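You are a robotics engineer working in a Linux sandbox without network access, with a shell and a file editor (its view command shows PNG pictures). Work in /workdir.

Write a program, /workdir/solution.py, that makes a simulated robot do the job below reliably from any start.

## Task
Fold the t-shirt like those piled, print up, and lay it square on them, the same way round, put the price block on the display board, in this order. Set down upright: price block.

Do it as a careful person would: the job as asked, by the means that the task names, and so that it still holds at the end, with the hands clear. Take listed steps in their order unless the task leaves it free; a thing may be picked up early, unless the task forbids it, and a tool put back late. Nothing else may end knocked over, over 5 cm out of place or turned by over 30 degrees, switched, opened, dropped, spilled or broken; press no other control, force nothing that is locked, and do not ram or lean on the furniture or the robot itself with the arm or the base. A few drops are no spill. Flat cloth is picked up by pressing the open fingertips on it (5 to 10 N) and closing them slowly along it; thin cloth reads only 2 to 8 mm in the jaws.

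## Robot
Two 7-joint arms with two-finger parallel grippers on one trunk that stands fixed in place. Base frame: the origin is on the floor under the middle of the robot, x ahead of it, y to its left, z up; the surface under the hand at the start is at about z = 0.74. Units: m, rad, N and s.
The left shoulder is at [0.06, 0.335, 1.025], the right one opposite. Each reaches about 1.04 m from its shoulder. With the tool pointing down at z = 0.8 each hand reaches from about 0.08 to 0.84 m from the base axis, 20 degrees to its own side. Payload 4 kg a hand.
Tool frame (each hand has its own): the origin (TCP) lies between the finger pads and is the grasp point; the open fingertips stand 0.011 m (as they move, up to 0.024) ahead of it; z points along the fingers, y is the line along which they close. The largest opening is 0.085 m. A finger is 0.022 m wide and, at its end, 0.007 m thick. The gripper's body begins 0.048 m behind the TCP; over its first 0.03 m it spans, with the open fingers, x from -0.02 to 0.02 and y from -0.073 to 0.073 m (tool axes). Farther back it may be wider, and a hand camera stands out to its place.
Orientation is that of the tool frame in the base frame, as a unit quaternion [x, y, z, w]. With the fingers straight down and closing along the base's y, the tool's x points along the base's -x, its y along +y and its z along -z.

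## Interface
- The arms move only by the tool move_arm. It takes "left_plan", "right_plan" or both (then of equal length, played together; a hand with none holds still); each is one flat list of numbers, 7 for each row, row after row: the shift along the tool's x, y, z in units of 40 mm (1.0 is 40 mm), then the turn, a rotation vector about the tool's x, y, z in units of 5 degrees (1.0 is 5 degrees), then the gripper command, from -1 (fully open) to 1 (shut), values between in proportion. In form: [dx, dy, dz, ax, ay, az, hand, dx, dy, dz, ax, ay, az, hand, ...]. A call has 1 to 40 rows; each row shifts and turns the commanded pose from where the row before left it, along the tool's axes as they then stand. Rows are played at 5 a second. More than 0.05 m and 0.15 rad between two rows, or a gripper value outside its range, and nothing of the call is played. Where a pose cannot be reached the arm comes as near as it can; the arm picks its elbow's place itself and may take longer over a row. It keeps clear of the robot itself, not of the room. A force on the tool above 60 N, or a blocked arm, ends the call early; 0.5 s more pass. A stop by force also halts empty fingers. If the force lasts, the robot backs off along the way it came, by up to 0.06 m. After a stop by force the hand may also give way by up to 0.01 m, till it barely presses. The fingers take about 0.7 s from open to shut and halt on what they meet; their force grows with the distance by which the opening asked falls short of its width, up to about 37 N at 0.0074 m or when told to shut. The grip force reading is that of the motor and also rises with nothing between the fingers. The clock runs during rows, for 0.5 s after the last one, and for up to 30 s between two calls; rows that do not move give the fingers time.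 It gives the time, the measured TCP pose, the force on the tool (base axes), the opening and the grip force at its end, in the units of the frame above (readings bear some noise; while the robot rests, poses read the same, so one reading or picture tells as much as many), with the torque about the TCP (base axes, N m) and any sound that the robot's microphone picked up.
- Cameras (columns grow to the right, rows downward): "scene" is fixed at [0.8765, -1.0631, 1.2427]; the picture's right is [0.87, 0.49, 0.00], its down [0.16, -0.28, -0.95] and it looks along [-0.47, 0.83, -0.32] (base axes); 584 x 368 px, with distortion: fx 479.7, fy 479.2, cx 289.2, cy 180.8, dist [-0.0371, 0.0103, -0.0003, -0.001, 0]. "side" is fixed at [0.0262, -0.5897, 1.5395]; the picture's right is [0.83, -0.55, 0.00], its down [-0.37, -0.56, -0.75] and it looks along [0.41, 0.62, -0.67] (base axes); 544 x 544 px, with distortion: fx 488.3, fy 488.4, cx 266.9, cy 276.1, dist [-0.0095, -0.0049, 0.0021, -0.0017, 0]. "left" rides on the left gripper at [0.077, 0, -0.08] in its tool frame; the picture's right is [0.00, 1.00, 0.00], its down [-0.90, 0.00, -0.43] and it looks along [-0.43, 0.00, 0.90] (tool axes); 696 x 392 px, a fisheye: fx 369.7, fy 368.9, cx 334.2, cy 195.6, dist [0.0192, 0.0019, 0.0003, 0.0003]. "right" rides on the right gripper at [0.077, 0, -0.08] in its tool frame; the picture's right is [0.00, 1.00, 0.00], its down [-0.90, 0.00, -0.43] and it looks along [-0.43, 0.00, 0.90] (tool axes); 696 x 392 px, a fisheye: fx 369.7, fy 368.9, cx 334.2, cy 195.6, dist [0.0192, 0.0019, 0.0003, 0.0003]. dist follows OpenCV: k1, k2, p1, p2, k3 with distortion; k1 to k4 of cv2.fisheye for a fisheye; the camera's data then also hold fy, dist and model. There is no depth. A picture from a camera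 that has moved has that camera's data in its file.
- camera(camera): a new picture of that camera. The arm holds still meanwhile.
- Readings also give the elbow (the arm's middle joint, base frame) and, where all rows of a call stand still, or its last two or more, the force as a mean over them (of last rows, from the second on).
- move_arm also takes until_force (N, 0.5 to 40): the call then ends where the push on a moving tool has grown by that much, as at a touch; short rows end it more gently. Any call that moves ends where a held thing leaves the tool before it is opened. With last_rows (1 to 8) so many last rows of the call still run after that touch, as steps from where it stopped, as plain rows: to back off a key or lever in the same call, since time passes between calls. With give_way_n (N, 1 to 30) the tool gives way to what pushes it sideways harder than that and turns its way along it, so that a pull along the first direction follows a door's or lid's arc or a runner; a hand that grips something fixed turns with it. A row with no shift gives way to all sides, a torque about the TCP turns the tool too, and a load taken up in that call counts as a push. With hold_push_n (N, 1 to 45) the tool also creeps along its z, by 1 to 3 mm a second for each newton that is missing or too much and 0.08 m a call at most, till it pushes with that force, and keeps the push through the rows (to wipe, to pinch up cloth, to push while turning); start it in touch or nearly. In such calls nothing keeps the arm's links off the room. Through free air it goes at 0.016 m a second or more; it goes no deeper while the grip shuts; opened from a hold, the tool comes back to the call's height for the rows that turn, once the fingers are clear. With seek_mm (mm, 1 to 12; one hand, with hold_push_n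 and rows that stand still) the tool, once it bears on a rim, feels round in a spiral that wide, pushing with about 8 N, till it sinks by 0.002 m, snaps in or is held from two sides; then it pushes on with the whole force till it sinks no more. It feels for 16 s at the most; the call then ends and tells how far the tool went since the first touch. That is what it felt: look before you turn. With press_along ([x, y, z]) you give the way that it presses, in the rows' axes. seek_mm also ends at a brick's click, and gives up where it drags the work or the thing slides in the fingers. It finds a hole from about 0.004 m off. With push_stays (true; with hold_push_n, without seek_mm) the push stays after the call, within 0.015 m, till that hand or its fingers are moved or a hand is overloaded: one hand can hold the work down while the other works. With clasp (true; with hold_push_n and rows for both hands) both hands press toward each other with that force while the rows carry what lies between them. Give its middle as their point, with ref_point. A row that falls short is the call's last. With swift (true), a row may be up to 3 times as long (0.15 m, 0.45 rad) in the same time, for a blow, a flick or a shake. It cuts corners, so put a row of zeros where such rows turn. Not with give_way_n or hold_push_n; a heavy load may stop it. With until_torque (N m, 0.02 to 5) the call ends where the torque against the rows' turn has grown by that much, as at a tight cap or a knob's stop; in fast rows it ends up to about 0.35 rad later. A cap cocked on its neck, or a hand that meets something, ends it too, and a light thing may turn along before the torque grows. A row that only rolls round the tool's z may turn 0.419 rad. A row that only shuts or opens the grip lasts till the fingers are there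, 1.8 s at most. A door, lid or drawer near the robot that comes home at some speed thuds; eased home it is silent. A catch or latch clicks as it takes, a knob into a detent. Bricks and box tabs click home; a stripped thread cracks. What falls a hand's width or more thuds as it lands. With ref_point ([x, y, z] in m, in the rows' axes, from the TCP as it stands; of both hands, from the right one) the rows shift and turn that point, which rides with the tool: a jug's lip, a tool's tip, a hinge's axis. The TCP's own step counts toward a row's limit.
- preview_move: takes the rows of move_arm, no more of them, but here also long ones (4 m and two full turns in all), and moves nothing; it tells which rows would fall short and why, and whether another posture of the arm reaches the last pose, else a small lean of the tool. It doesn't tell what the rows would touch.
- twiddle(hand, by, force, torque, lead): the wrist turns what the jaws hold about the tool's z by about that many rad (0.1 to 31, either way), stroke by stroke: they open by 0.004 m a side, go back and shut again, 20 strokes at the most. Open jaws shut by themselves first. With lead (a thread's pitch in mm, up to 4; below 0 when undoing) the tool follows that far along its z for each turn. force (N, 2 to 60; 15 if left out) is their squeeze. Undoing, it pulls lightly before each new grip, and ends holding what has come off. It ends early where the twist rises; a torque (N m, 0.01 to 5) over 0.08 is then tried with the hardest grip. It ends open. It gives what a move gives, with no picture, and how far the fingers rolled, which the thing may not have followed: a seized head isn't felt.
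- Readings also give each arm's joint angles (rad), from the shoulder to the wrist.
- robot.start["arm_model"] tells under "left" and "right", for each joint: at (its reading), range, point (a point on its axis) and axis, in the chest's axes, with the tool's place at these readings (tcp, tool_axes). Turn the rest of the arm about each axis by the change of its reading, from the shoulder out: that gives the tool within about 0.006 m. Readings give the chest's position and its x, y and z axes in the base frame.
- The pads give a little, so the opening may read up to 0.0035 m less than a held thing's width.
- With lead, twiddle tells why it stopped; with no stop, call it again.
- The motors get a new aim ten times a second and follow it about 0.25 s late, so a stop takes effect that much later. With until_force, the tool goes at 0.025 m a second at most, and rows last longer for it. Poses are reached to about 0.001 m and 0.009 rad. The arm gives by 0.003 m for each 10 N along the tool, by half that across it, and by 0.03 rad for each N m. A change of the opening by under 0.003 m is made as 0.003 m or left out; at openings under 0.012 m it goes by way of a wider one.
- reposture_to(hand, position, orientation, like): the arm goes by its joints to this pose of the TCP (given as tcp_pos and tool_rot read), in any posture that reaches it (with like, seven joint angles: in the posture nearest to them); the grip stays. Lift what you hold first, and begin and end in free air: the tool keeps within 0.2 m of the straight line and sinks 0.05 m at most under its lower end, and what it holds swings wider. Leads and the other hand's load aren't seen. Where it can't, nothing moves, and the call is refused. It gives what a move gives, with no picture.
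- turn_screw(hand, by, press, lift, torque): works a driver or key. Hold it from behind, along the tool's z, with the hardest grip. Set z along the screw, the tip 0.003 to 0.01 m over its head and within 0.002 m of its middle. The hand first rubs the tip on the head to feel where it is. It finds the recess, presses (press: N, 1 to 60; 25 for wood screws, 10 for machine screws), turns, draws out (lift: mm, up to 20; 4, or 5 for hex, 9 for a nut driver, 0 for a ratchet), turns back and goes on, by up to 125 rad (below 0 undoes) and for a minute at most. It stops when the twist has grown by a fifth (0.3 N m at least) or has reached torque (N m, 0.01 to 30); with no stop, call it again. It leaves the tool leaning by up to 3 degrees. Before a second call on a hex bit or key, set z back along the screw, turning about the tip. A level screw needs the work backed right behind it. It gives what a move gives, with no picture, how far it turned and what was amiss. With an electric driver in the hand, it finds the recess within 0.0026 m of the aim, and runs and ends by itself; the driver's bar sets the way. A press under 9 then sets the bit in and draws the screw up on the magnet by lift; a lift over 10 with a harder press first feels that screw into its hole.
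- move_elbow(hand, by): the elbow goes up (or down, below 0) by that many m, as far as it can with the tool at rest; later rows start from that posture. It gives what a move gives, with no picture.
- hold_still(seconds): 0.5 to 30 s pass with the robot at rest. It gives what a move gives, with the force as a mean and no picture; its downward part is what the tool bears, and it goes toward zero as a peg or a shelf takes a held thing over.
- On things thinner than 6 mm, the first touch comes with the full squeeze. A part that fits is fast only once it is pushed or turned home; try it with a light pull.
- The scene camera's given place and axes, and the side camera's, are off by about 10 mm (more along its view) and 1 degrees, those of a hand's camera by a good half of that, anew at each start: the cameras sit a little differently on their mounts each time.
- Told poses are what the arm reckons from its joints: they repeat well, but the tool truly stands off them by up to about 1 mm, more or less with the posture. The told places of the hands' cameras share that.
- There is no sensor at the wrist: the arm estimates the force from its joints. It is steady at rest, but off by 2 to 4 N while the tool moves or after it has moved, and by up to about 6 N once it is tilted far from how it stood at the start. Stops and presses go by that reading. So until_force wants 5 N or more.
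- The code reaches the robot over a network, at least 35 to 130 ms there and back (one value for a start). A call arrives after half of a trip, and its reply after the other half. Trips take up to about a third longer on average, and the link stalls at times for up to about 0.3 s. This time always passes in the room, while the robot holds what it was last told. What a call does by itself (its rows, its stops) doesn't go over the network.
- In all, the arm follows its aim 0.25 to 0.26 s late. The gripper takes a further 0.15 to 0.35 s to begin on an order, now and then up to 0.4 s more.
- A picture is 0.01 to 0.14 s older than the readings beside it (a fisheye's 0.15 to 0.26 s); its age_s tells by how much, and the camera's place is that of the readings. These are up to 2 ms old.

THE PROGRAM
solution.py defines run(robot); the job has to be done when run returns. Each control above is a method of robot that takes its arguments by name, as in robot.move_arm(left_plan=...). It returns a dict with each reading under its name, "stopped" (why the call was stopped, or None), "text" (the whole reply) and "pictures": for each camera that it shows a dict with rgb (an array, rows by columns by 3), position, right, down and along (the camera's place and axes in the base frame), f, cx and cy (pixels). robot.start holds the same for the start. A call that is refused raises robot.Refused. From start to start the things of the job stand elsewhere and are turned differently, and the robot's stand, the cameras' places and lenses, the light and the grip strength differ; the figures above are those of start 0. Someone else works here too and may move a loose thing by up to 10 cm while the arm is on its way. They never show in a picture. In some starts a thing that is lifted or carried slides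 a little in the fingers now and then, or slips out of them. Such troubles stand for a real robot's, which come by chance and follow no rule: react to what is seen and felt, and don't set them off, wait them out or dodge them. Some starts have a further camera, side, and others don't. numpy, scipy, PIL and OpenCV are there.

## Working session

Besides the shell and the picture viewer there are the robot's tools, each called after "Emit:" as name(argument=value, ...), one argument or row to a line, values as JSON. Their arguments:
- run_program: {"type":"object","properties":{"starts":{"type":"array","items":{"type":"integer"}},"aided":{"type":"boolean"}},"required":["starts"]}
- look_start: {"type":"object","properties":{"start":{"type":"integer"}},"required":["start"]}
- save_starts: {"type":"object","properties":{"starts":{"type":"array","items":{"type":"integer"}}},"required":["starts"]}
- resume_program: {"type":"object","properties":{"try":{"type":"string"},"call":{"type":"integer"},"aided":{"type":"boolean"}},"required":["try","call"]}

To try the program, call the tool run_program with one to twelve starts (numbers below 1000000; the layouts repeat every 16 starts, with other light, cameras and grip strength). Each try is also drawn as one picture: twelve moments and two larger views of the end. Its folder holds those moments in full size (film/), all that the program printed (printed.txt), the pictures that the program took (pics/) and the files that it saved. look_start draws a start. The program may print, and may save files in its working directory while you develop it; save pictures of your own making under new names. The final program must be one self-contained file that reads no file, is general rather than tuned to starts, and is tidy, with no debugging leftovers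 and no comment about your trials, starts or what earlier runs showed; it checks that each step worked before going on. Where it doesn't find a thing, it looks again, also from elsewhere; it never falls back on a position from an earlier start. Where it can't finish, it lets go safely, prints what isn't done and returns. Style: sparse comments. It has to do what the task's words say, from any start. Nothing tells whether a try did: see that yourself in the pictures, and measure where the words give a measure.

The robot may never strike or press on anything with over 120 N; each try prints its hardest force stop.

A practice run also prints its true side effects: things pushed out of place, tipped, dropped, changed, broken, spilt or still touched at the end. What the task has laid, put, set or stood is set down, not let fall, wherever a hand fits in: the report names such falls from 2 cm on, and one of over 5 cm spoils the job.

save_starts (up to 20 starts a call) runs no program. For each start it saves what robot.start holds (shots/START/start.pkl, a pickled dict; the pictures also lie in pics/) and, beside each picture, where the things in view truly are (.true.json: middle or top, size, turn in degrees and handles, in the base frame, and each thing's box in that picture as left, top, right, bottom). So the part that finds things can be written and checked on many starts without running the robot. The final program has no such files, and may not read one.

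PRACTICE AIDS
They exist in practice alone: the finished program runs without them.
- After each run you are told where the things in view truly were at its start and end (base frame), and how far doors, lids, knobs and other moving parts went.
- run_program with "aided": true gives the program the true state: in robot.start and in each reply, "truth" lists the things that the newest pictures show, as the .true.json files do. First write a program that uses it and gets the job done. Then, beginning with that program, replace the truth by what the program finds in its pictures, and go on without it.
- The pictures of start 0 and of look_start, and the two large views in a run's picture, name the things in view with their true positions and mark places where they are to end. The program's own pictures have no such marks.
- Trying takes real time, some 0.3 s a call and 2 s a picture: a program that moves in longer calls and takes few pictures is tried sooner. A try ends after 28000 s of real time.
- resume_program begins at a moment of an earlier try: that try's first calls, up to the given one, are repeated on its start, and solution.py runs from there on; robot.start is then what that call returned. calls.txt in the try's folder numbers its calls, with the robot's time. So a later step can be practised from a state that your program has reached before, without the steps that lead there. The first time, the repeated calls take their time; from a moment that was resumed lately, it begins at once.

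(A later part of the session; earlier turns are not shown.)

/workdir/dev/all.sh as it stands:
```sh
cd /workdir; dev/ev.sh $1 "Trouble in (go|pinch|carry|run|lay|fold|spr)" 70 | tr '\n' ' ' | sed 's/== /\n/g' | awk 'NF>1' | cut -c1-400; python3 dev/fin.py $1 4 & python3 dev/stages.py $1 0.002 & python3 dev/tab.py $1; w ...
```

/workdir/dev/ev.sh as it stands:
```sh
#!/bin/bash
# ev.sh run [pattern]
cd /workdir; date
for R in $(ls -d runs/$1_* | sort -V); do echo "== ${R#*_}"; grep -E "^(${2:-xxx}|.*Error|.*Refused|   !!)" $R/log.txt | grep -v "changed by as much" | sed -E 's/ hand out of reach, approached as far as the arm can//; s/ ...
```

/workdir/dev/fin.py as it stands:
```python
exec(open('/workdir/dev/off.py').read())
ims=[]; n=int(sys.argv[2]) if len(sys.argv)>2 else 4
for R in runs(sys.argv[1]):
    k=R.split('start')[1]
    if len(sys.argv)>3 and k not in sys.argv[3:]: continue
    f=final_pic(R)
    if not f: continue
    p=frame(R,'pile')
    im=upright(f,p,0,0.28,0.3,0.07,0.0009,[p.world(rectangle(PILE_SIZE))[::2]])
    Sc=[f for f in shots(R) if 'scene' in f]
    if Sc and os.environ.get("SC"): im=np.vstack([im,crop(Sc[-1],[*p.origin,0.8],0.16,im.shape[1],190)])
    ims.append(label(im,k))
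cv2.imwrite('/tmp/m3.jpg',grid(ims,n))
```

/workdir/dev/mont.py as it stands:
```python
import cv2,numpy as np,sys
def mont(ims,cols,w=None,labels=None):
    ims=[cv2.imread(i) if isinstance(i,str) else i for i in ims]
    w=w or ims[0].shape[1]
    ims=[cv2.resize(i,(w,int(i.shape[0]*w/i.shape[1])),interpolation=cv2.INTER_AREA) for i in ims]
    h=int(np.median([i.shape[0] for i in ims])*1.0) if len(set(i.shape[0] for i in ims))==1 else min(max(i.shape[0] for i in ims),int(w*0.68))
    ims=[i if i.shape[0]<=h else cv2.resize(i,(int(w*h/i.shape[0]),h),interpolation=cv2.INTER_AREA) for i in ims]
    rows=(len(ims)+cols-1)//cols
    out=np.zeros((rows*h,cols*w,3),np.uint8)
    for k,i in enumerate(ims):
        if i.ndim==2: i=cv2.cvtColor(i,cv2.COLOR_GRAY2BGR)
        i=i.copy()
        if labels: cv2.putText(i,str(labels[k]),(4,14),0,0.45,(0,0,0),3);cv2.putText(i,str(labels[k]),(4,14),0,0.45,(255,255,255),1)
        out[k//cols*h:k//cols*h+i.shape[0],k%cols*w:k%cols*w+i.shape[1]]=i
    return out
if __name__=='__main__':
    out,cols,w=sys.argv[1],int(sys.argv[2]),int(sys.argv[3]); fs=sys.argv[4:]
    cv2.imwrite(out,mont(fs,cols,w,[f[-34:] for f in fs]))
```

Emit:
run_program(
  starts=[100,101,102,103,104,105,106,107,108,109,110,111],
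)

```text
start 100: the program ran to its end; ended at 222 s after 87 calls; force stops 0; side effects: none; picture: runs/032_start100/film.png
truly, at the start (base frame, m): yellow t-shirt middle [0.443, -0.579, 0.772], its own corners (two of the hem, then the upper outer ends) [[0.364, -0.569, 0.741], [0.437, -0.575, 0.741], [0.473, -0.685, 0.741], [0.403, -0.493, 0.741]], the middle of its top edge [0.521, -0.617, 0.745], 21% lying open; price block middle [0.411, 0.31, 0.758], turned -92.0 degrees; display board top [0.377, 0.084, 0.752], turned -88.0 degrees; folded yellow t-shirt middle [0.54, 0.087, 0.783], turned -88.0 degrees; display board middle [0.507, 0.088, 0.746], turned -88.0 degrees; folded yellow t-shirt middle [0.543, 0.09, 0.762], turned -89.0 degrees
truly, at the end (base frame, m): yellow t-shirt middle [0.528, 0.08, 0.807], its own corners (two of the hem, then the upper outer ends) [[0.62, 0.114, 0.801], [0.63, 0.044, 0.802], [0.569, 0.096, 0.804], [0.561, 0.031, 0.809]], the middle of its top edge [0.648, 0.086, 0.795], 27% lying open; price block middle [0.378, 0.078, 0.77], turned -88.0 degrees; display board top [0.377, 0.084, 0.752], turned -88.0 degrees; folded yellow t-shirt middle [0.54, 0.087, 0.783], turned -88.0 degrees; display board middle [0.507, 0.088, 0.746], turned -88.0 degrees; folded yellow t-shirt middle [0.543, 0.09, 0.762], turned -89.0 degrees

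start 101: the program ran to its end; ended at 253 s after 98 calls; force stops 0; side effects: none; picture: runs/032_start101/film.png
truly, at the start (base frame, m): yellow t-shirt middle [0.505, -0.269, 0.772], its own corners (two of the hem, then the upper outer ends) [[0.426, -0.275, 0.741], [0.498, -0.265, 0.741], [0.557, -0.366, 0.741], [0.447, -0.193, 0.741]], the middle of its top edge [0.589, -0.289, 0.745], 21% lying open; price block middle [0.473, 0.503, 0.758], turned -101.0 degrees; display board top [0.426, 0.291, 0.752], turned -88.0 degrees; folded yellow t-shirt middle [0.589, 0.295, 0.783], turned -87.0 degrees; folded yellow t-shirt middle [0.592, 0.298, 0.762], turned -88.0 degrees; display board middle [0.556, 0.296, 0.746], turned -88.0 degrees
truly, at the end (base frame, m): yellow t-shirt middle [0.575, 0.289, 0.809], its own corners (two of the hem, then the upper outer ends) [[0.671, 0.344, 0.796], [0.66, 0.261, 0.802], [0.623, 0.334, 0.81], [0.619, 0.266, 0.821]], the middle of its top edge [0.69, 0.304, 0.795], 26% lying open; price block middle [0.424, 0.289, 0.77], turned -88.0 degrees; display board top [0.426, 0.291, 0.752], turned -88.0 degrees; folded yellow t-shirt middle [0.589, 0.295, 0.783], turned -87.0 degrees; display board middle [0.556, 0.296, 0.746], turned -88.0 degrees; folded yellow t-shirt middle [0.592, 0.298, 0.762], turned -88.0 degrees

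start 102: the program ran to its end; ended at 201 s after 87 calls; force stops 0; side effects: none; picture: runs/032_start102/film.png
truly, at the start (base frame, m): yellow t-shirt middle [0.707, -0.388, 0.772], its own corners (two of the hem, then the upper outer ends) [[0.63, -0.367, 0.741], [0.702, -0.382, 0.741], [0.723, -0.497, 0.741], [0.679, -0.297, 0.741]], the middle of its top edge [0.779, -0.436, 0.745], 20% lying open; price block middle [0.599, 0.504, 0.758], turned -114.0 degrees; display board top [0.569, 0.258, 0.752], turned -95.0 degrees; folded yellow t-shirt middle [0.732, 0.241, 0.783], turned -95.0 degrees; display board middle [0.699, 0.246, 0.746], turned -95.0 degrees; folded yellow t-shirt middle [0.735, 0.244, 0.762], turned -96.0 degrees
truly, at the end (base frame, m): yellow t-shirt middle [0.723, 0.239, 0.807], its own corners (two of the hem, then the upper outer ends) [[0.81, 0.306, 0.797], [0.811, 0.202, 0.797], [0.773, 0.281, 0.807], [0.789, 0.191, 0.807]], the middle of its top edge [0.842, 0.227, 0.795], 28% lying open; price block middle [0.571, 0.259, 0.77], turned -96.0 degrees; display board top [0.569, 0.258, 0.752], turned -95.0 degrees; folded yellow t-shirt middle [0.732, 0.241, 0.783], turned -95.0 degrees; display board middle [0.699, 0.246, 0.746], turned -95.0 degrees; folded yellow t-shirt middle [0.735, 0.244, 0.762], turned -96.0 degrees

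start 103: the program ran to its end; ended at 218 s after 89 calls; force stops 0; side effects: none; picture: runs/032_start103/film.png
truly, at the start (base frame, m): yellow t-shirt middle [0.389, -0.446, 0.772], its own corners (two of the hem, then the upper outer ends) [[0.313, -0.467, 0.741], [0.382, -0.444, 0.741], [0.458, -0.532, 0.741], [0.32, -0.382, 0.741]], the middle of its top edge [0.476, -0.451, 0.745], 21% lying open; price block middle [0.358, 0.454, 0.758], turned -83.0 degrees; display board top [0.311, 0.197, 0.752], turned -93.0 degrees; folded yellow t-shirt middle [0.474, 0.187, 0.783], turned -92.0 degrees; folded yellow t-shirt middle [0.477, 0.19, 0.762], turned -94.0 degrees; display board middle [0.441, 0.191, 0.746], turned -93.0 degrees
truly, at the end (base frame, m): yellow t-shirt middle [0.468, 0.192, 0.805], its own corners (two of the hem, then the upper outer ends) [[0.559, 0.257, 0.798], [0.555, 0.157, 0.804], [0.519, 0.216, 0.804], [0.522, 0.138, 0.803]], the middle of its top edge [0.585, 0.185, 0.795], 28% lying open; price block middle [0.308, 0.198, 0.77], turned -93.0 degrees; display board top [0.311, 0.197, 0.752], turned -93.0 degrees; folded yellow t-shirt middle [0.474, 0.187, 0.783], turned -92.0 degrees; display board middle [0.441, 0.191, 0.746], turned -93.0 degrees; folded yellow t-shirt middle [0.477, 0.19, 0.762], turned -94.0 degrees

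start 104: the program ran to its end; ended at 230 s after 92 calls; force stops 0; side effects: none; picture: runs/032_start104/film.png
truly, at the start (base frame, m): yellow t-shirt middle [0.563, -0.428, 0.772], its own corners (two of the hem, then the upper outer ends) [[0.484, -0.43, 0.741], [0.557, -0.425, 0.741], [0.609, -0.529, 0.741], [0.511, -0.35, 0.741]], the middle of its top edge [0.647, -0.454, 0.745], 20% lying open; price block middle [0.456, 0.411, 0.758], turned -96.0 degrees; display board top [0.423, 0.177, 0.752], turned -83.0 degrees; folded yellow t-shirt middle [0.585, 0.196, 0.783], turned -82.0 degrees; folded yellow t-shirt middle [0.587, 0.2, 0.762], turned -83.0 degrees; display board middle [0.552, 0.194, 0.746], turned -83.0 degrees
truly, at the end (base frame, m): yellow t-shirt middle [0.579, 0.196, 0.806], its own corners (two of the hem, then the upper outer ends) [[0.659, 0.296, 0.794], [0.667, 0.16, 0.804], [0.617, 0.24, 0.81], [0.642, 0.154, 0.81]], the middle of its top edge [0.703, 0.214, 0.793], 30% lying open; price block middle [0.422, 0.179, 0.77], turned -83.0 degrees; display board top [0.423, 0.177, 0.752], turned -83.0 degrees; folded yellow t-shirt middle [0.585, 0.196, 0.783], turned -82.0 degrees; display board middle [0.552, 0.194, 0.746], turned -83.0 degrees; folded yellow t-shirt middle [0.587, 0.2, 0.762], turned -83.0 degrees

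start 105: the program ran to its end; ended at 193 s after 81 calls; force stops 0; side effects: none; picture: runs/032_start105/film.png
truly, at the start (base frame, m): yellow t-shirt middle [0.601, -0.461, 0.772], its own corners (two of the hem, then the upper outer ends) [[0.522, -0.471, 0.741], [0.594, -0.458, 0.741], [0.656, -0.556, 0.741], [0.541, -0.388, 0.741]], the middle of its top edge [0.686, -0.479, 0.745], 20% lying open; price block middle [0.585, 0.46, 0.758], turned -72.0 degrees; display board top [0.532, 0.229, 0.752], turned -103.0 degrees; folded yellow t-shirt middle [0.691, 0.191, 0.783], turned -102.0 degrees; display board middle [0.659, 0.2, 0.746], turned -103.0 degrees; folded yellow t-shirt middle [0.694, 0.193, 0.762], turned -103.0 degrees
truly, at the end (base frame, m): yellow t-shirt middle [0.683, 0.191, 0.807], its own corners (two of the hem, then the upper outer ends) [[0.786, 0.219, 0.8], [0.777, 0.126, 0.8], [0.719, 0.211, 0.804], [0.715, 0.134, 0.808]], the middle of its top edge [0.795, 0.167, 0.795], 26% lying open; price block middle [0.532, 0.226, 0.77], turned -103.0 degrees; display board top [0.532, 0.229, 0.752], turned -103.0 degrees; folded yellow t-shirt middle [0.691, 0.191, 0.783], turned -102.0 degrees; display board middle [0.659, 0.2, 0.746], turned -103.0 degrees; folded yellow t-shirt middle [0.694, 0.193, 0.762], turned -103.0 degrees

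start 106: the program ran to its end; ended at 238 s after 95 calls; force stops 0; side effects: none; picture: runs/032_start106/film.png
truly, at the start (base frame, m): yellow t-shirt middle [0.622, -0.396, 0.772], its own corners (two of the hem, then the upper outer ends) [[0.548, -0.37, 0.741], [0.618, -0.39, 0.741], [0.63, -0.506, 0.741], [0.601, -0.304, 0.741]], the middle of its top edge [0.691, -0.449, 0.745], 20% lying open; price block middle [0.481, 0.453, 0.758], turned -114.0 degrees; display board top [0.411, 0.251, 0.752], turned -99.0 degrees; folded yellow t-shirt middle [0.572, 0.224, 0.783], turned -98.0 degrees; folded yellow t-shirt middle [0.575, 0.226, 0.762], turned -100.0 degrees; display board middle [0.539, 0.231, 0.746], turned -99.0 degrees
truly, at the end (base frame, m): yellow t-shirt middle [0.557, 0.222, 0.806], its own corners (two of the hem, then the upper outer ends) [[0.679, 0.272, 0.8], [0.647, 0.145, 0.803], [0.609, 0.242, 0.812], [0.594, 0.164, 0.804]], the middle of its top edge [0.668, 0.212, 0.796], 28% lying open; price block middle [0.409, 0.253, 0.77], turned -99.0 degrees; display board top [0.411, 0.251, 0.752], turned -99.0 degrees; folded yellow t-shirt middle [0.571, 0.224, 0.783], turned -98.0 degrees; display board middle [0.539, 0.231, 0.746], turned -99.0 degrees; folded yellow t-shirt middle [0.575, 0.226, 0.762], turned -100.0 degrees

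start 107: the program ran to its end; ended at 219 s after 85 calls; force stops 0; side effects: none; picture: runs/032_start107/film.png
truly, at the start (base frame, m): yellow t-shirt middle [0.592, -0.377, 0.772], its own corners (two of the hem, then the upper outer ends) [[0.514, -0.394, 0.741], [0.584, -0.375, 0.741], [0.655, -0.467, 0.741], [0.526, -0.31, 0.741]], the middle of its top edge [0.678, -0.387, 0.745], 21% lying open; price block middle [0.478, 0.461, 0.758], turned -99.0 degrees; display board top [0.424, 0.271, 0.752], turned -99.0 degrees; folded yellow t-shirt middle [0.585, 0.242, 0.783], turned -99.0 degrees; folded yellow t-shirt middle [0.589, 0.245, 0.762], turned -100.0 degrees; display board middle [0.553, 0.25, 0.746], turned -99.0 degrees
truly, at the end (base frame, m): yellow t-shirt middle [0.573, 0.243, 0.807], its own corners (two of the hem, then the upper outer ends) [[0.662, 0.268, 0.796], [0.645, 0.209, 0.806], [0.637, 0.27, 0.808], [0.599, 0.203, 0.812]], the middle of its top edge [0.693, 0.215, 0.795], 28% lying open; price block middle [0.422, 0.27, 0.77], turned -99.0 degrees; display board top [0.424, 0.271, 0.752], turned -99.0 degrees; folded yellow t-shirt middle [0.585, 0.242, 0.783], turned -99.0 degrees; display board middle [0.553, 0.25, 0.746], turned -99.0 degrees; folded yellow t-shirt middle [0.589, 0.245, 0.762], turned -100.0 degrees

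start 108: the program ran to its end; ended at 203 s after 87 calls; force stops 0; side effects: none; picture: runs/032_start108/film.png
truly, at the start (base frame, m): yellow t-shirt middle [0.678, -0.338, 0.772], its own corners (two of the hem, then the upper outer ends) [[0.599, -0.327, 0.741], [0.672, -0.333, 0.741], [0.707, -0.444, 0.741], [0.639, -0.252, 0.741]], the middle of its top edge [0.756, -0.377, 0.745], 21% lying open; price block middle [0.587, 0.545, 0.758], turned -91.0 degrees; display board top [0.509, 0.3, 0.752], turned -93.0 degrees; folded yellow t-shirt middle [0.672, 0.289, 0.783], turned -92.0 degrees; display board middle [0.639, 0.293, 0.746], turned -93.0 degrees; folded yellow t-shirt middle [0.675, 0.292, 0.762], turned -94.0 degrees
truly, at the end (base frame, m): yellow t-shirt middle [0.665, 0.284, 0.807], its own corners (two of the hem, then the upper outer ends) [[0.749, 0.325, 0.796], [0.745, 0.243, 0.797], [0.716, 0.315, 0.817], [0.721, 0.255, 0.816]], the middle of its top edge [0.787, 0.281, 0.795], 28% lying open; price block middle [0.509, 0.299, 0.77], turned -93.0 degrees; display board top [0.509, 0.3, 0.752], turned -93.0 degrees; folded yellow t-shirt middle [0.672, 0.289, 0.783], turned -92.0 degrees; display board middle [0.639, 0.293, 0.746], turned -93.0 degrees; folded yellow t-shirt middle [0.675, 0.292, 0.762], turned -94.0 degrees

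start 109: the program ran to its end; ended at 208 s after 83 calls; force stops 0; side effects: none; picture: runs/032_start109/film.png
truly, at the start (base frame, m): yellow t-shirt middle [0.645, -0.473, 0.772], its own corners (two of the hem, then the upper outer ends) [[0.57, -0.448, 0.741], [0.64, -0.468, 0.741], [0.655, -0.583, 0.741], [0.623, -0.382, 0.741]], the middle of its top edge [0.715, -0.526, 0.745], 20% lying open; price block middle [0.534, 0.4, 0.758], turned -64.0 degrees; display board top [0.452, 0.149, 0.752], turned -85.0 degrees; folded yellow t-shirt middle [0.616, 0.161, 0.783], turned -84.0 degrees; display board middle [0.582, 0.161, 0.746], turned -85.0 degrees; folded yellow t-shirt middle [0.618, 0.165, 0.762], turned -86.0 degrees
truly, at the end (base frame, m): yellow t-shirt middle [0.608, 0.167, 0.805], its own corners (two of the hem, then the upper outer ends) [[0.691, 0.225, 0.798], [0.697, 0.111, 0.796], [0.659, 0.216, 0.807], [0.673, 0.115, 0.804]], the middle of its top edge [0.733, 0.182, 0.792], 29% lying open; price block middle [0.452, 0.154, 0.77], turned -85.0 degrees; display board top [0.452, 0.149, 0.752], turned -85.0 degrees; folded yellow t-shirt middle [0.615, 0.161, 0.783], turned -85.0 degrees; display board middle [0.582, 0.161, 0.746], turned -85.0 degrees; folded yellow t-shirt middle [0.618, 0.165, 0.762], turned -86.0 degrees

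start 110: the program ran to its end; ended at 442 s after 167 calls; force stops 0; side effects: none; picture: runs/032_start110/film.png
truly, at the start (base frame, m): yellow t-shirt middle [0.518, 0.024, 0.772], its own corners (two of the hem, then the upper outer ends) [[0.447, -0.013, 0.741], [0.51, 0.024, 0.741], [0.603, -0.046, 0.741], [0.436, 0.071, 0.741]], the middle of its top edge [0.604, 0.037, 0.745], 20% lying open; price block middle [0.414, 0.911, 0.758], turned -81.0 degrees; display board top [0.381, 0.712, 0.752], turned -105.0 degrees; display board middle [0.507, 0.678, 0.746], turned -105.0 degrees; folded yellow t-shirt middle [0.539, 0.667, 0.783], turned -105.0 degrees; folded yellow t-shirt middle [0.542, 0.669, 0.762], turned -106.0 degrees
truly, at the end (base frame, m): yellow t-shirt middle [0.641, 0.175, 0.744], its own corners (two of the hem, then the upper outer ends) [[0.843, -0.011, 0.758], [0.879, 0.296, 0.75], [0.555, 0.422, 0.747], [0.489, 0.028, 0.758]], the middle of its top edge [0.448, 0.196, 0.742], 96% lying open; price block middle [0.414, 0.911, 0.758], turned -81.0 degrees; display board top [0.381, 0.712, 0.752], turned -105.0 degrees; folded yellow t-shirt middle [0.539, 0.666, 0.783], turned -105.0 degrees; folded yellow t-shirt middle [0.542, 0.669, 0.762], turned -106.0 degrees; display board middle [0.507, 0.678, 0.746], turned -105.0 degrees

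start 111: the program ran to its end; ended at 237 s after 102 calls; force stops 0; side effects: none; picture: runs/032_start111/film.png
truly, at the start (base frame, m): yellow t-shirt middle [0.459, -0.403, 0.772], its own corners (two of the hem, then the upper outer ends) [[0.382, -0.422, 0.741], [0.452, -0.401, 0.741], [0.526, -0.491, 0.741], [0.392, -0.337, 0.741]], the middle of its top edge [0.546, -0.411, 0.745], 21% lying open; price block middle [0.43, 0.504, 0.758], turned -69.0 degrees; display board top [0.365, 0.31, 0.752], turned -93.0 degrees; folded yellow t-shirt middle [0.528, 0.298, 0.783], turned -93.0 degrees; folded yellow t-shirt middle [0.531, 0.301, 0.762], turned -94.0 degrees; display board middle [0.495, 0.302, 0.746], turned -93.0 degrees
truly, at the end (base frame, m): yellow t-shirt middle [0.52, 0.293, 0.808], its own corners (two of the hem, then the upper outer ends) [[0.605, 0.341, 0.801], [0.595, 0.245, 0.805], [0.567, 0.32, 0.817], [0.575, 0.239, 0.808]], the middle of its top edge [0.646, 0.278, 0.793], 28% lying open; price block middle [0.363, 0.309, 0.77], turned -93.0 degrees; display board top [0.365, 0.31, 0.752], turned -93.0 degrees; folded yellow t-shirt middle [0.528, 0.298, 0.783], turned -93.0 degrees; display board middle [0.495, 0.302, 0.746], turned -93.0 degrees; folded yellow t-shirt middle [0.531, 0.301, 0.762], turned -94.0 degrees
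```

```bash
cd /workdir && SC=1 dev/all.sh 032; cat runs/032_start110/log.txt | cut -c1-260
```

```text
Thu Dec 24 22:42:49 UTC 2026 
start110 Trouble in pinch the fingers caught no cloth Trouble in lay_by_ends the fingers caught no cloth Trouble in spread the t-shirt is not to be seen Trouble in fold_and_lay the t-shirt is not to be seen Trouble in run the t-shirt is not to be seen 
start111    !! 71 right: row 5: joint 7 at its end ; short by 0.003 m and 0.017    !! 84 stopped in left hand): the held thing left the tool; the comm Trouble in go stopped in left hand): the held thing left the tool; the 
100 h1t4 hemW 143 L [202,199] W [172,174] w 7.6/8.0 7.6/7.6 col [110,6] [103,5] box [-117,-92] [113,93] [231,185] 0.89 [T]
101 h2t4 hemW 158 L [200,214] W [177,181] w 7.2/7.6 6.4/7.2 col [112,21] [110,8] [101,7] box [-120,-98] [113,85] [233,183] 0.89 [T]
102 h1t4 hemW 140 L [210,205] W [177,170] w 6.4/6.4 5.6/5.6 col [120,30] [119,4] [109,-1] box [-118,-96] [117,106] [235,202] 0.85 [T]
103 h1t4 hemW 157 L [204,220] W [196,180] w 5.3/5.7 5.3/5.3 col [120,9] [113,10] box [-112,-98] [116,105] [227,203] 0.87 [T]
104 h1t4 hemW 160 L [206,213] W [188,187] w 6.4/7.3 6.4/6.4 col [128,13] [130,7] [119,6] box [-117,-95] [120,109] [238,204] 0.86 [T]
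105 h1t4 hemW 149 L [211,207] W [176,171] w 5.7/7.3 5.2/6.5 col [113,8] [104,9] box [-116,-85] [123,98] [239,184] 0.86 [T]
106 h1t4 hemW 153 L [217,208] W [186,177] w 6.5/7.7 6.0/6.8 col [104,15] [104,3] [95,11] box [-120,-105] [104,101] [224,206] 0.85 [T]
107 h1t4 hemW 152 L [209,216] W [181,179] w 6.4/7.5 6.4/6.8 col [123,-5] [113,-5] box [-125,-96] [116,94] [241,189] 0.88 [T]
108 h1t4 hemW 147 L [211,207] W [171,174] w 7.6/7.6 7.2/6.8 col [126,29] [133,-13] [116,-1] box [-119,-102] [120,92] [239,194] 0.87 [T]
109 h1t4 hemW 163 L [209,216] W [185,181] w 6.1/6.8 5.8/6.1 col [118,9] [115,15] box [-120,-90] [122,101] [241,191] 0.89 [T]
110 h2t4 hemW 157 L [208,214] W [188,187] w 5.3/5.3 1.5 2.0 2.0/2.4 3.5 3.5/2.4 3.5 3.5/3.3 1.5 1.5/4.0 2.9/4.8 2.4 2.9/4.8 col [129,16] [132,2] [125,2] box [-111,-111] [125,106] [236,217] 0.85 [F]
111 h1t4 hemW 147 L [207,214] W [180,179] w 6.4/6.8 5.9/6.4 col [130,-3] [119,-9] box [-119,-98] [122,97] [241,194] 0.87 [T]
   pic 3 left
board [0.511, 0.678] -15.4 pile [0.544, 0.667] -13.9
bench [0.39, 0.193] -7.8
   pic 6 right
shirt 0.0
>fold_and_lay #6  
flat_frame [0.408, 0.083] 5.1 0.128 #6
hem_frame [0.271, 0.183] 81.7 -0.451 1 #6
>lay_by_ends #6   [0.611, -0.066] [0.413, 0.083] 0.48
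pinch t=22 real=54 | l at=[0.426, 0.079, 0.0] w=2.4 F=[-0.1, 0.1, 9.1] o=[0, 0, 11]
   pic 10 right
is_edge True #10
pinch t=25 real=99 | l at=[0.426, 0.079, 0.0] w=2.4 F=[-0.1, 0.2, 9.0] o=[0, 0, 11] | r at=[0.602, -0.056, 0.0] w=2.4 F=[2.6, 0.8, 1.4] o=[0, 0, -22]
carry t=31 real=172 | l at=[0.391, 0.42, 0.41] w=2.4 F=[0.3, 0.7, -0.6] o=[8, -16, -92] | r at=[0.33, -0.026, 0.41] w=2.4 F=[3.0, 0.1, -0.2] o=[12, 14, 92]
carry t=36 real=211 | l at=[0.777, 0.367, 0.012] w=2.4 F=[-0.8, 0.7, -0.4] o=[4, -13, -92] | r at=[0.716, -0.079, 0.012] w=2.4 F=[1.8, 2.3, -1.0] o=[2, 15, 92]
   pic 16 left
shirt 0.0
flat_frame [0.465, 0.157] -0.6 0.283 #16
hem_frame [0.464, 0.18] -8.7 0.99 -1 #16
>lay_by_hem #16   [0.464, 0.18] -8.7 -1
pinch t=50 real=270 | l at=[0.509, 0.311, 0.0] w=4.0 F=[-1.2, 1.7, 4.9] o=[-2, -15, -99] | r at=[0.466, 0.035, 0.0] w=3.3 F=[1.3, -0.8, 1.5] o=[2, 15, 81]
carry t=54 real=307 | l at=[0.35, 0.346, 0.47] w=2.9 F=[0.1, 0.6, -0.3] o=[8, -16, -98] | r at=[0.311, 0.055, 0.47] w=2.9 F=[2.7, 0.4, -2.8] o=[12, 14, 82]
carry t=59 real=348 | l at=[0.831, 0.281, 0.006] w=2.9 F=[-1.3, 1.3, 0.8] o=[12, -13, -98] | r at=[0.791, -0.01, 0.006] w=2.9 F=[1.3, -0.6, -0.7] o=[12, 17, 82]
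   pic 23 left
shirt 0.0
flat_frame [0.438, 0.188] -7.4 0.956 #23
spread  [0.438, 0.188] -7.4 #23
>fold_side #23  right  [0.438, 0.188] -7.4
>turn_in #23  right  [0.438, 0.188] -7.4 0.38 0.15 0.386 0.03 90 0.008 0.9
pinch t=72 real=387 | r at=[0.796, -0.01, 0.0] w=2.4 F=[0.9, 0.0, 0.0] o=[21, -1, -1]
carry t=74 real=403 | r at=[0.817, 0.108, 0.008] w=2.4 F=[1.4, -0.8, -1.4] o=[34, 6, -1]
   pic 30 left
shirt 0.046
>turn_in #30  right  [0.449, 0.187] -8.3 [0.131, 0.204] 0.083 -0.035 75 0.016 0.7
pinch t=86 real=454 | r at=[0.55, -0.034, 0.0] w=2.9 F=[2.4, 1.8, 1.8] o=[0, 0, 7]
carry t=89 real=489 | r at=[0.537, 0.21, 0.016] w=2.9 F=[2.2, 0.3, -1.3] o=[12, -5, 7]
   pic 36 left
shirt 0.044
fold_side  [0.449, 0.188] -8.3 #36
>fold_side #36  left  [0.449, 0.188] -8.3
>turn_in #36  left  [0.449, 0.188] -8.3 0.38 0.147 0.386 0.03 90 0.008 0.9
pinch t=99 real=525 | l at=[0.847, 0.279, 0.0] w=2.9 F=[0.8, 0.7, 1.8] o=[15, -2, -8]
carry t=101 real=543 | l at=[0.836, 0.162, 0.008] w=2.9 F=[-0.7, 1.2, -1.2] o=[24, 20, -8]
   pic 42 left
shirt 0.0
>turn_in #42  left  [0.449, 0.188] -8.3 [0.14, 0.217] 0.083 -0.044 75 0.016 0.7
pinch t=110 real=585 | l at=[0.619, 0.383, 0.0] w=2.4 F=[-2.1, -0.1, 4.9] o=[0, 0, -23]
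carry t=113 real=626 | l at=[0.525, 0.133, 0.016] w=2.0 F=[0.5, 1.6, -1.5] o=[5, 35, -23]
   pic 48 left
shirt 0.011
fold_side  [0.449, 0.188] -8.3 #48
strip_frame [0.452, 0.195] -9.9 #48
>fold_in_half #48   [0.452, 0.195] -9.9
pinch t=124 real=675 | l at=[0.858, 0.189, 0.0] w=2.4 F=[-0.7, 2.8, 3.1] o=[24, -49, -64] | r at=[0.842, 0.088, 0.0] w=2.0 F=[2.1, -0.5, 1.6] o=[24, 45, 62]
carry t=127 real=703 | l at=[0.678, 0.211, 0.15] w=2.4 F=[-0.7, 0.9, 0.5] o=[-4, -25, -100] | r at=[0.659, 0.104, 0.15] w=1.5 F=[1.7, 0.1, -0.7] o=[4, 25, 80]
carry t=130 real=742 | l at=[0.494, 0.243, 0.018] w=2.4 F=[-1.3, 1.5, 0.5] o=[10, -27, -100] | r at=[0.451, 0.14, 0.018] w=1.5 F=[2.8, -0.4, -0.5] o=[19, 22, 80]
   pic 55 left
board [0.511, 0.678] -15.3 pile [0.544, 0.667] -14.0
   pic 57 left
shirt 0.0
strip_frame [0.447, 0.189] -5.4 #57
>lay_on_pile #57   [0.447, 0.189] -5.4
pinch t=149 real=823 | l at=[0.649, 0.227, 0.0] w=5.3 F=[-1.0, 2.3, 9.2] o=[-3, -27, -95] | r at=[0.636, 0.113, 0.0] w=5.3 F=[0.9, 1.0, 5.8] o=[5, 57, 85]
carry t=152 real=871 | l at=[0.512, 0.24, 0.301] w=5.3 F=[-0.7, 0.7, -0.8] o=[-3, -28, -95] | r at=[0.502, 0.125, 0.299] w=5.3 F=[-0.5, 0.5, -1.5] o=[5, 57, 85]
take_by_fold {'left': array([0.20305393, 0.05644722]), 'right': array([ 0.18876449, -0.05814043])} #62
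carry t=156 real=932 | l at=[0.696, 0.637, 0.296] w=4.8 F=[-1.2, 1.1, 1.3] o=[26, -19, -104] | r at=[0.668, 0.526, 0.282] w=4.8 F=[2.4, -1.1, -0.4] o=[52, 73, 76]
carry t=159 real=984 | l at=[0.471, 0.739, 0.094] w=4.8 F=[-0.1, 1.0, -0.6] o=[3, -30, -104] | r at=[0.457, 0.624, 0.092] w=4.8 F=[1.4, -0.4, -1.6] o=[30, 73, 76]
   pic 65 left
   pic 66 right
see_collar [0.129, 0.016] #66
carry t=162 real=1038 | l at=[0.65, 0.667, 0.316] w=4.8 F=[-1.0, 0.8, 0.1] o=[25, -18, -104] | r at=[0.623, 0.555, 0.302] w=4.8 F=[2.1, 0.0, -1.7] o=[49, 77, 76]
carry t=165 real=1069 | l at=[0.697, 0.636, 0.292] w=4.8 F=[-0.3, 1.6, 0.8] o=[26, -19, -104] | r at=[0.669, 0.525, 0.286] w=4.8 F=[1.3, -0.7, -0.1] o=[52, 73, 76]
carry t=168 real=1123 | l at=[0.476, 0.738, 0.094] w=4.8 F=[0.1, 0.2, -0.1] o=[3, -30, -104] | r at=[0.454, 0.625, 0.092] w=4.8 F=[1.6, -0.6, -1.9] o=[30, 74, 76]
   pic 70 left
   pic 71 right
see_collar [0.132, 0.002] #71
carry t=171 real=1165 | l at=[0.463, 0.738, 0.065] w=4.8 F=[-1.9, 1.9, 0.7] o=[27, -36, -104] | r at=[0.441, 0.625, 0.065] w=4.8 F=[1.3, -0.2, 2.9] o=[29, 72, 76]
   pic 77 left
see_collar [0.125, 0.002] #77
inspect False #77
>unfold #77  [0.609, 0.599] 0.055 [0.544, 0.667]
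pinch t=197 real=1235 | l at=[0.609, 0.599, 0.055] w=1.5 F=[-1.4, 2.6, 7.3] o=[0, 0, 44]
carry t=200 real=1262 | l at=[0.544, 0.667, 0.54] w=1.5 F=[-1.3, 0.8, -0.4] o=[23, 16, 44]
carry t=207 real=1306 | l at=[0.74, 0.317, 0.015] w=1.5 F=[0.3, 1.7, 1.1] o=[0, 0, 44]
   pic 84 left
shirt 0.0
>fold_and_lay #84  
flat_frame [0.299, 0.238] -13.5 0.189 #84
hem_frame [0.518, 0.238] -56.7 0.436 -1 #84
>lay_by_ends #84   [0.38, 0.133] [0.748, 0.299] 0.404
pinch t=222 real=1340 | l at=[0.742, 0.287, 0.0] w=2.0 F=[-0.3, 1.7, 5.9] o=[0, 0, -90]
pinch t=225 real=1359 | l at=[0.742, 0.287, 0.0] w=2.0 F=[-2.0, 0.2, 6.1] o=[0, 0, -90] | r at=[0.392, 0.138, 0.0] w=2.4 F=[2.7, 0.8, 7.6] o=[0, 0, 51]
carry t=229 real=1383 | l at=[0.386, 0.382, 0.41] w=2.0 F=[0.5, -0.2, -1.2] o=[8, -16, -92] | r at=[0.335, 0.011, 0.41] w=2.4 F=[0.6, 0.3, -0.4] o=[12, 14, 92]
carry t=234 real=1423 | l at=[0.772, 0.33, 0.012] w=2.0 F=[-0.7, 0.8, -0.3] o=[2, -14, -92] | r at=[0.721, -0.041, 0.012] w=2.4 F=[0.2, 0.2, 0.0] o=[2, 15, 92]
   pic 95 left
shirt 0.0
flat_frame [0.525, 0.208] -24.2 0.25 #95
hem_frame [0.589, 0.298] -46.3 0.544 -1 #95
>lay_by_ends #95   [0.484, 0.184] [0.742, -0.056] 0.352
pinch t=258 real=1497 | l at=[0.496, 0.191, 0.0] w=3.5 F=[1.0, 0.9, 4.6] o=[0, 0, 59]
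pinch t=261 real=1517 | l at=[0.496, 0.191, 0.0] w=3.5 F=[1.2, 0.7, 4.5] o=[0, 0, 59] | r at=[0.733, -0.046, 0.0] w=2.4 F=[0.3, 1.3, 4.6] o=[8, -3, -22]
carry t=268 real=1557 | l at=[0.382, 0.357, 0.41] w=3.5 F=[-0.7, -0.2, -0.2] o=[8, -16, -92] | r at=[0.338, 0.037, 0.41] w=2.4 F=[0.6, 1.4, -2.0] o=[12, 14, 92]
carry t=272 real=1584 | l at=[0.768, 0.304, 0.012] w=3.5 F=[-0.2, 0.2, 0.7] o=[1, -14, -92] | r at=[0.725, -0.016, 0.012] w=2.4 F=[0.0, 1.9, 0.6] o=[2, 15, 92]
   pic 104 left
shirt 0.0
flat_frame [0.353, 0.131] -3.2 0.389 #104
hem_frame [0.657, 0.358] 66.1 0.456 1 #104
>lay_by_ends #104   [0.369, 0.217] [0.769, -0.044] 0.478
pinch t=289 real=1631 | l at=[0.38, 0.225, 0.0] w=3.5 F=[1.0, 1.0, 5.5] o=[0, 0, 59]
pinch t=293 real=1657 | l at=[0.38, 0.225, 0.0] w=3.5 F=[1.5, 0.8, 6.0] o=[0, 0, 59] | r at=[0.756, -0.041, 0.0] w=3.3 F=[1.0, 0.8, 5.7] o=[12, 2, 11]
carry t=300 real=1701 | l at=[0.391, 0.419, 0.41] w=3.5 F=[-0.3, 0.2, -0.5] o=[8, -16, -92] | r at=[0.33, -0.025, 0.41] w=3.3 F=[1.8, 0.8, -1.5] o=[12, 14, 92]
carry t=304 real=1734 | l at=[0.777, 0.366, 0.012] w=3.5 F=[0.4, -0.3, -0.6] o=[4, -13, -92] | r at=[0.716, -0.078, 0.012] w=3.3 F=[1.5, 1.7, 0.7] o=[2, 15, 92]
   pic 115 left
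shirt 0.0
flat_frame [0.519, 0.226] -30.7 0.339 #115
hem_frame [0.774, 0.191] -8.9 0.304 1 #115
>lay_by_ends #115   [0.453, 0.081] [0.811, 0.367] 0.458
pinch t=331 real=1800 | l at=[0.804, 0.349, 0.0] w=1.5 F=[-3.2, -0.5, 8.7] o=[10, -18, -61]
pinch t=340 real=1870 | l at=[0.804, 0.349, 0.0] w=1.5 F=[-2.3, -1.7, 7.9] o=[10, -18, -61] | r at=[0.464, 0.09, 0.0] w=4.0 F=[2.4, 0.9, 5.3] o=[0, 0, 63]
carry t=345 real=1926 | l at=[0.389, 0.409, 0.41] w=1.1 F=[-0.9, 0.0, 0.8] o=[8, -16, -92] | r at=[0.331, -0.015, 0.41] w=4.0 F=[0.9, 1.3, -0.5] o=[12, 14, 92]
carry t=349 real=1979 | l at=[0.776, 0.356, 0.012] w=1.1 F=[-2.0, 0.1, 0.8] o=[4, -14, -92] | r at=[0.718, -0.068, 0.012] w=4.0 F=[0.1, 1.4, -0.4] o=[2, 15, 92]
   pic 128 left
shirt 0.0
flat_frame [0.442, 0.173] -6.3 0.617 #128
hem_frame [0.436, 0.189] -9.1 1.0 -1 #128
>lay_by_hem #128   [0.436, 0.189] -9.1 -1
pinch t=364 real=2028 | l at=[0.483, 0.328, 0.0] w=2.9 F=[-0.7, 0.9, 6.6] o=[-2, -15, -99] | r at=[0.439, 0.039, 0.0] w=4.8 F=[0.6, 2.1, 5.2] o=[2, 15, 81]
carry t=368 real=2051 | l at=[0.351, 0.353, 0.47] w=2.9 F=[-1.1, 1.1, 0.5] o=[8, -16, -98] | r at=[0.31, 0.049, 0.47] w=4.8 F=[1.8, 1.3, 0.3] o=[12, 14, 82]
carry t=373 real=2078 | l at=[0.832, 0.287, 0.006] w=2.9 F=[-1.1, 0.9, 1.3] o=[12, -13, -98] | r at=[0.79, -0.016, 0.006] w=4.8 F=[0.9, 0.0, -0.3] o=[11, 17, 82]
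   pic 135 left
shirt 0.0
flat_frame [0.433, 0.182] -6.5 0.911 #135
hem_frame [0.861, 0.138] -4.7 1.0 1 #135
>lay_by_ends #135   [0.557, 0.416] [0.868, 0.288] 0.336
pinch t=392 real=2114 | l at=[0.562, 0.403, 0.0] w=2.4 F=[-1.1, -0.4, 4.3] o=[0, 0, -45]
Trouble in pinch the fingers caught no cloth
Trouble in lay_by_ends the fingers caught no cloth
>put_down #145 
   pic 148 left
   pic 150 left
   pic 152 left
   pic 155 left
Trouble in see_shirt the t-shirt is not to be seen
Trouble in spread the t-shirt is not to be seen
Trouble in fold_and_lay the t-shirt is not to be seen
>put_down #155 
   pic 158 left
   pic 160 left
   pic 162 left
   pic 165 left
Trouble in see_shirt the t-shirt is not to be seen
Trouble in run the t-shirt is not to be seen
>put_down #165 
Not done: fold the t-shirt and lay it on the pile; put the price block on the display board (the t-shirt is not to be seen).
   pic 167 scene
END real 2234
```

View /tmp/m3.jpg

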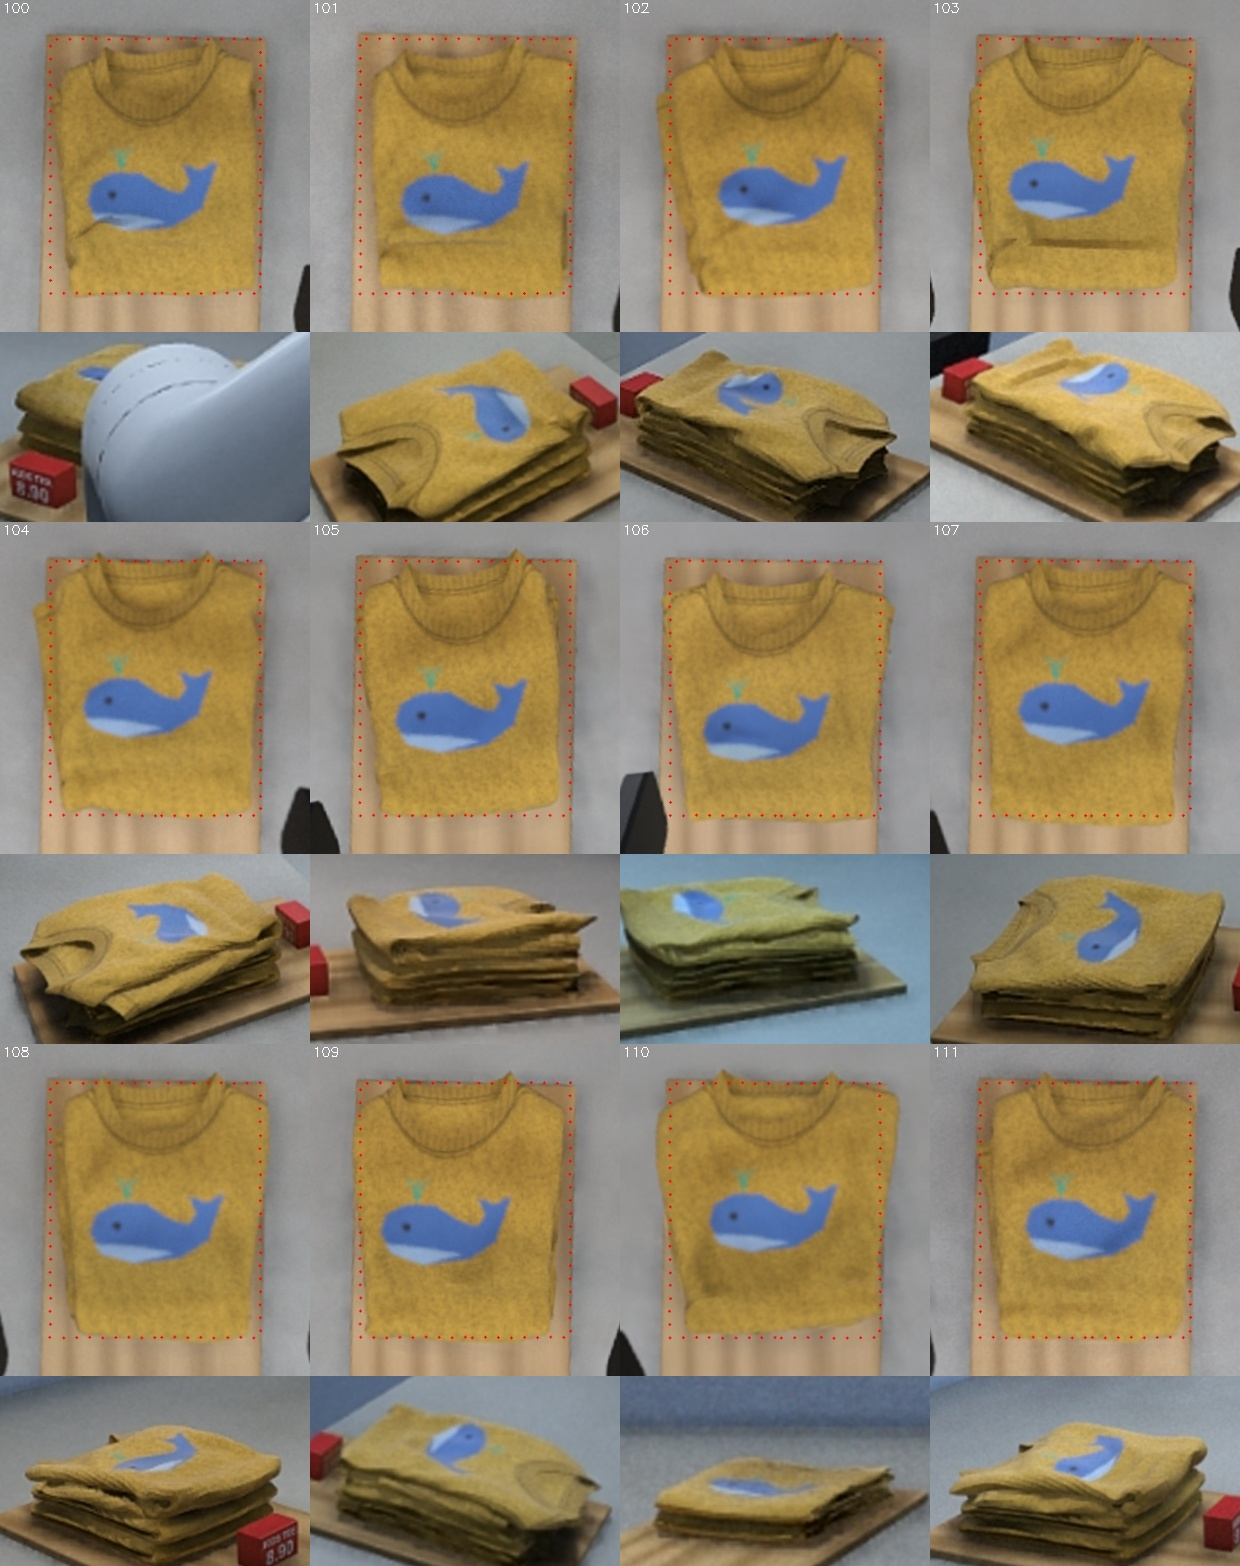

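```bash
cd /workdir && ls runs/032_start110/pics/*.png | tr '\n' ' '; python3 - <<'E'
import cv2, glob, numpy as np
r='runs/032_start110/pics/'
ims=[cv2.resize(cv2.imread(glob.glob(r+'%03d_*.png'%n)[0]),(522,294)) for n in (23,36,48,57,135,148,150,155,167)]
cv2.imwrite('/tmp/m1.jpg',np.vstack([np.hstack(ims[i:i+3]) for i in (0,3,6)]))
E
grep -n -A8 "84 " runs/032_start111/log.txt | cut -c1-300 | tail -40; cat dev/lib.py
```

```text
runs/032_start110/pics/000_left.png runs/032_start110/pics/000_right.png runs/032_start110/pics/000_scene.png runs/032_start110/pics/000_side.png runs/032_start110/pics/004_left.png runs/032_start110/pics/008_right.png runs/032_start110/pics/013_right.png runs/032_start110/pics/022_left.png runs/032_start110/pics/032_left.png runs/032_start110/pics/042_left.png runs/032_start110/pics/050_left.png runs/032_start110/pics/058_left.png runs/032_start110/pics/066_left.png runs/032_start110/pics/075_left.png runs/032_start110/pics/077_left.png runs/032_start110/pics/088_left.png runs/032_start110/pics/089_right.png runs/032_start110/pics/094_left.png runs/032_start110/pics/095_right.png runs/032_start110/pics/103_left.png runs/032_start110/pics/111_left.png runs/032_start110/pics/124_left.png runs/032_start110/pics/135_left.png runs/032_start110/pics/148_left.png runs/032_start110/pics/163_left.png runs/032_start110/pics/172_left.png runs/032_start110/pics/186_left.png runs/032_start110/pics/188_left.png runs/032_start110/pics/190_left.png runs/032_start110/pics/194_left.png runs/032_start110/pics/197_left.png runs/032_start110/pics/199_left.png runs/032_start110/pics/201_left.png runs/032_start110/pics/204_left.png runs/032_start110/pics/206_scene.png 82:   !! 84 stopped in row 8 (left hand): the held thing left the tool; the commanded pose is now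 the measured one [-0.447, 0.604, -0.007, 1.953, 0.058, 0.646, 0.45] [-0.63, 0.635, 0.005, 1.169, -0.15, 1.443, 0.661]
83-Trouble in go stopped in row 8 (left hand): the held thing left the tool; the commanded pose is now the measured one
84-Trouble in move stopped in row 8 (left hand): the held thing left the tool; the commanded pose is now the measured one
85-   pic 88 left
86-spot [0.426, 0.522] 3.9 True #88
87-find [0.426, 0.522] 3.9 True #88
88->move #88  [0.426, 0.522] 3.9
89-   pic 90 left
90-spot [0.472, 0.493] 2.1 True #90
import sys,json,pickle,glob,re,os
sys.path.insert(0,'/workdir/dev')
from mont import mont
for _f in ('a_head','b_arm','c_view','d_shapes'): exec(open(f'/workdir/src/{_f}.py').read())
def loadpic(f):
    p=json.load(open(f[:-4]+'.json')); p['rgb']=cv2.imread(f)[...,::-1].copy(); return p
_M={}
def view(f):
    d=os.path.dirname(f); h='left' if 'left' in f else 'right'
    if (d,h) not in _M:
        cf=f'{d}/mount_{h}.npy'
        if not os.path.exists(cf):
            p=loadpic(f'{d}/000_{h}.png'); A=np.array([p[k] for k in ('right','down','along')]).T
            R=A@np.array([[0,1,0],[-0.9028,0,-0.4301],[-0.4301,0,0.9028]])
            np.save(cf,View(p).find_mount(np.array(p['position'])-R@[0.077,0,-0.08],R))
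        _M[d,h]=np.load(cf)
    return View(loadpic(f),_M[d,h])
def draw(m,pts=(),label='',cols=((0,0,255),(255,0,0),(0,255,0),(255,0,255))):
    im=np.ascontiguousarray(np.clip(m.rgb[...,::-1]*150,0,255).astype(np.uint8))
    for P,c in zip(pts,cols):
        for p in np.atleast_2d(P): cv2.circle(im,tuple(int(round(a)) for a in ((p-m.corner)/m.cell)[::-1]),1 if len(np.atleast_2d(P))>8 else 3,c,-1)
    im=np.ascontiguousarray(im[::-1,::-1]); cv2.putText(im,label,(2,12),0,0.42,(255,255,255),1); return im
def runs(pre): return sorted(glob.glob(f'/workdir/runs/{pre}*'),key=lambda r:[int(x) for x in re.findall(r'\d+',r)])
def truths(R):
    return [np.array(eval(re.search(r'\[\[.*\]\]',l).group(0))) for l in open(R+'/log.txt') if 'truth' in l]
def shots(R): return [f for f in sorted(glob.glob(R+'/pics/*.png')) if '/000_' not in f]
def crop(f,c,half,W=400,H=300):
    p=loadpic(f); A=np.array([p[k] for k in('right','down','along')]); d=A@(np.array(c)-p['position'])
    u,v=p['cx']+p['f']*d[0]/d[2],p['cy']+p['f']*d[1]/d[2]; k=W/2/(p['f']*half/d[2])
    return cv2.warpAffine(cv2.imread(f),np.array([[k,0,W/2-u*k],[0,k,H/2-v*k]]),(W,H),flags=cv2.INTER_CUBIC)
def truths5(R):
    out=[]
    for l in open(R+'/log.txt'):
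        if 'truth' in l:
            m=re.search(r'(\[\[.*\]\]) (\[.*\]) (\S+) (\S+)',l); out.append((np.array(eval(m.group(1))+[eval(m.group(2))]),float(m.group(4))))
    return out
def frame(R,tag):
    m=re.findall(r'(?<![_>])'+tag+r' (\[.*?\]) (\S+)',open(R+'/log.txt').read())[-1]; return Frame(eval(m[0]),float(m[1]))Traceback (most recent call last):
  File "<stdin>", line 3, in <module>
IndexError: list index out of range
```

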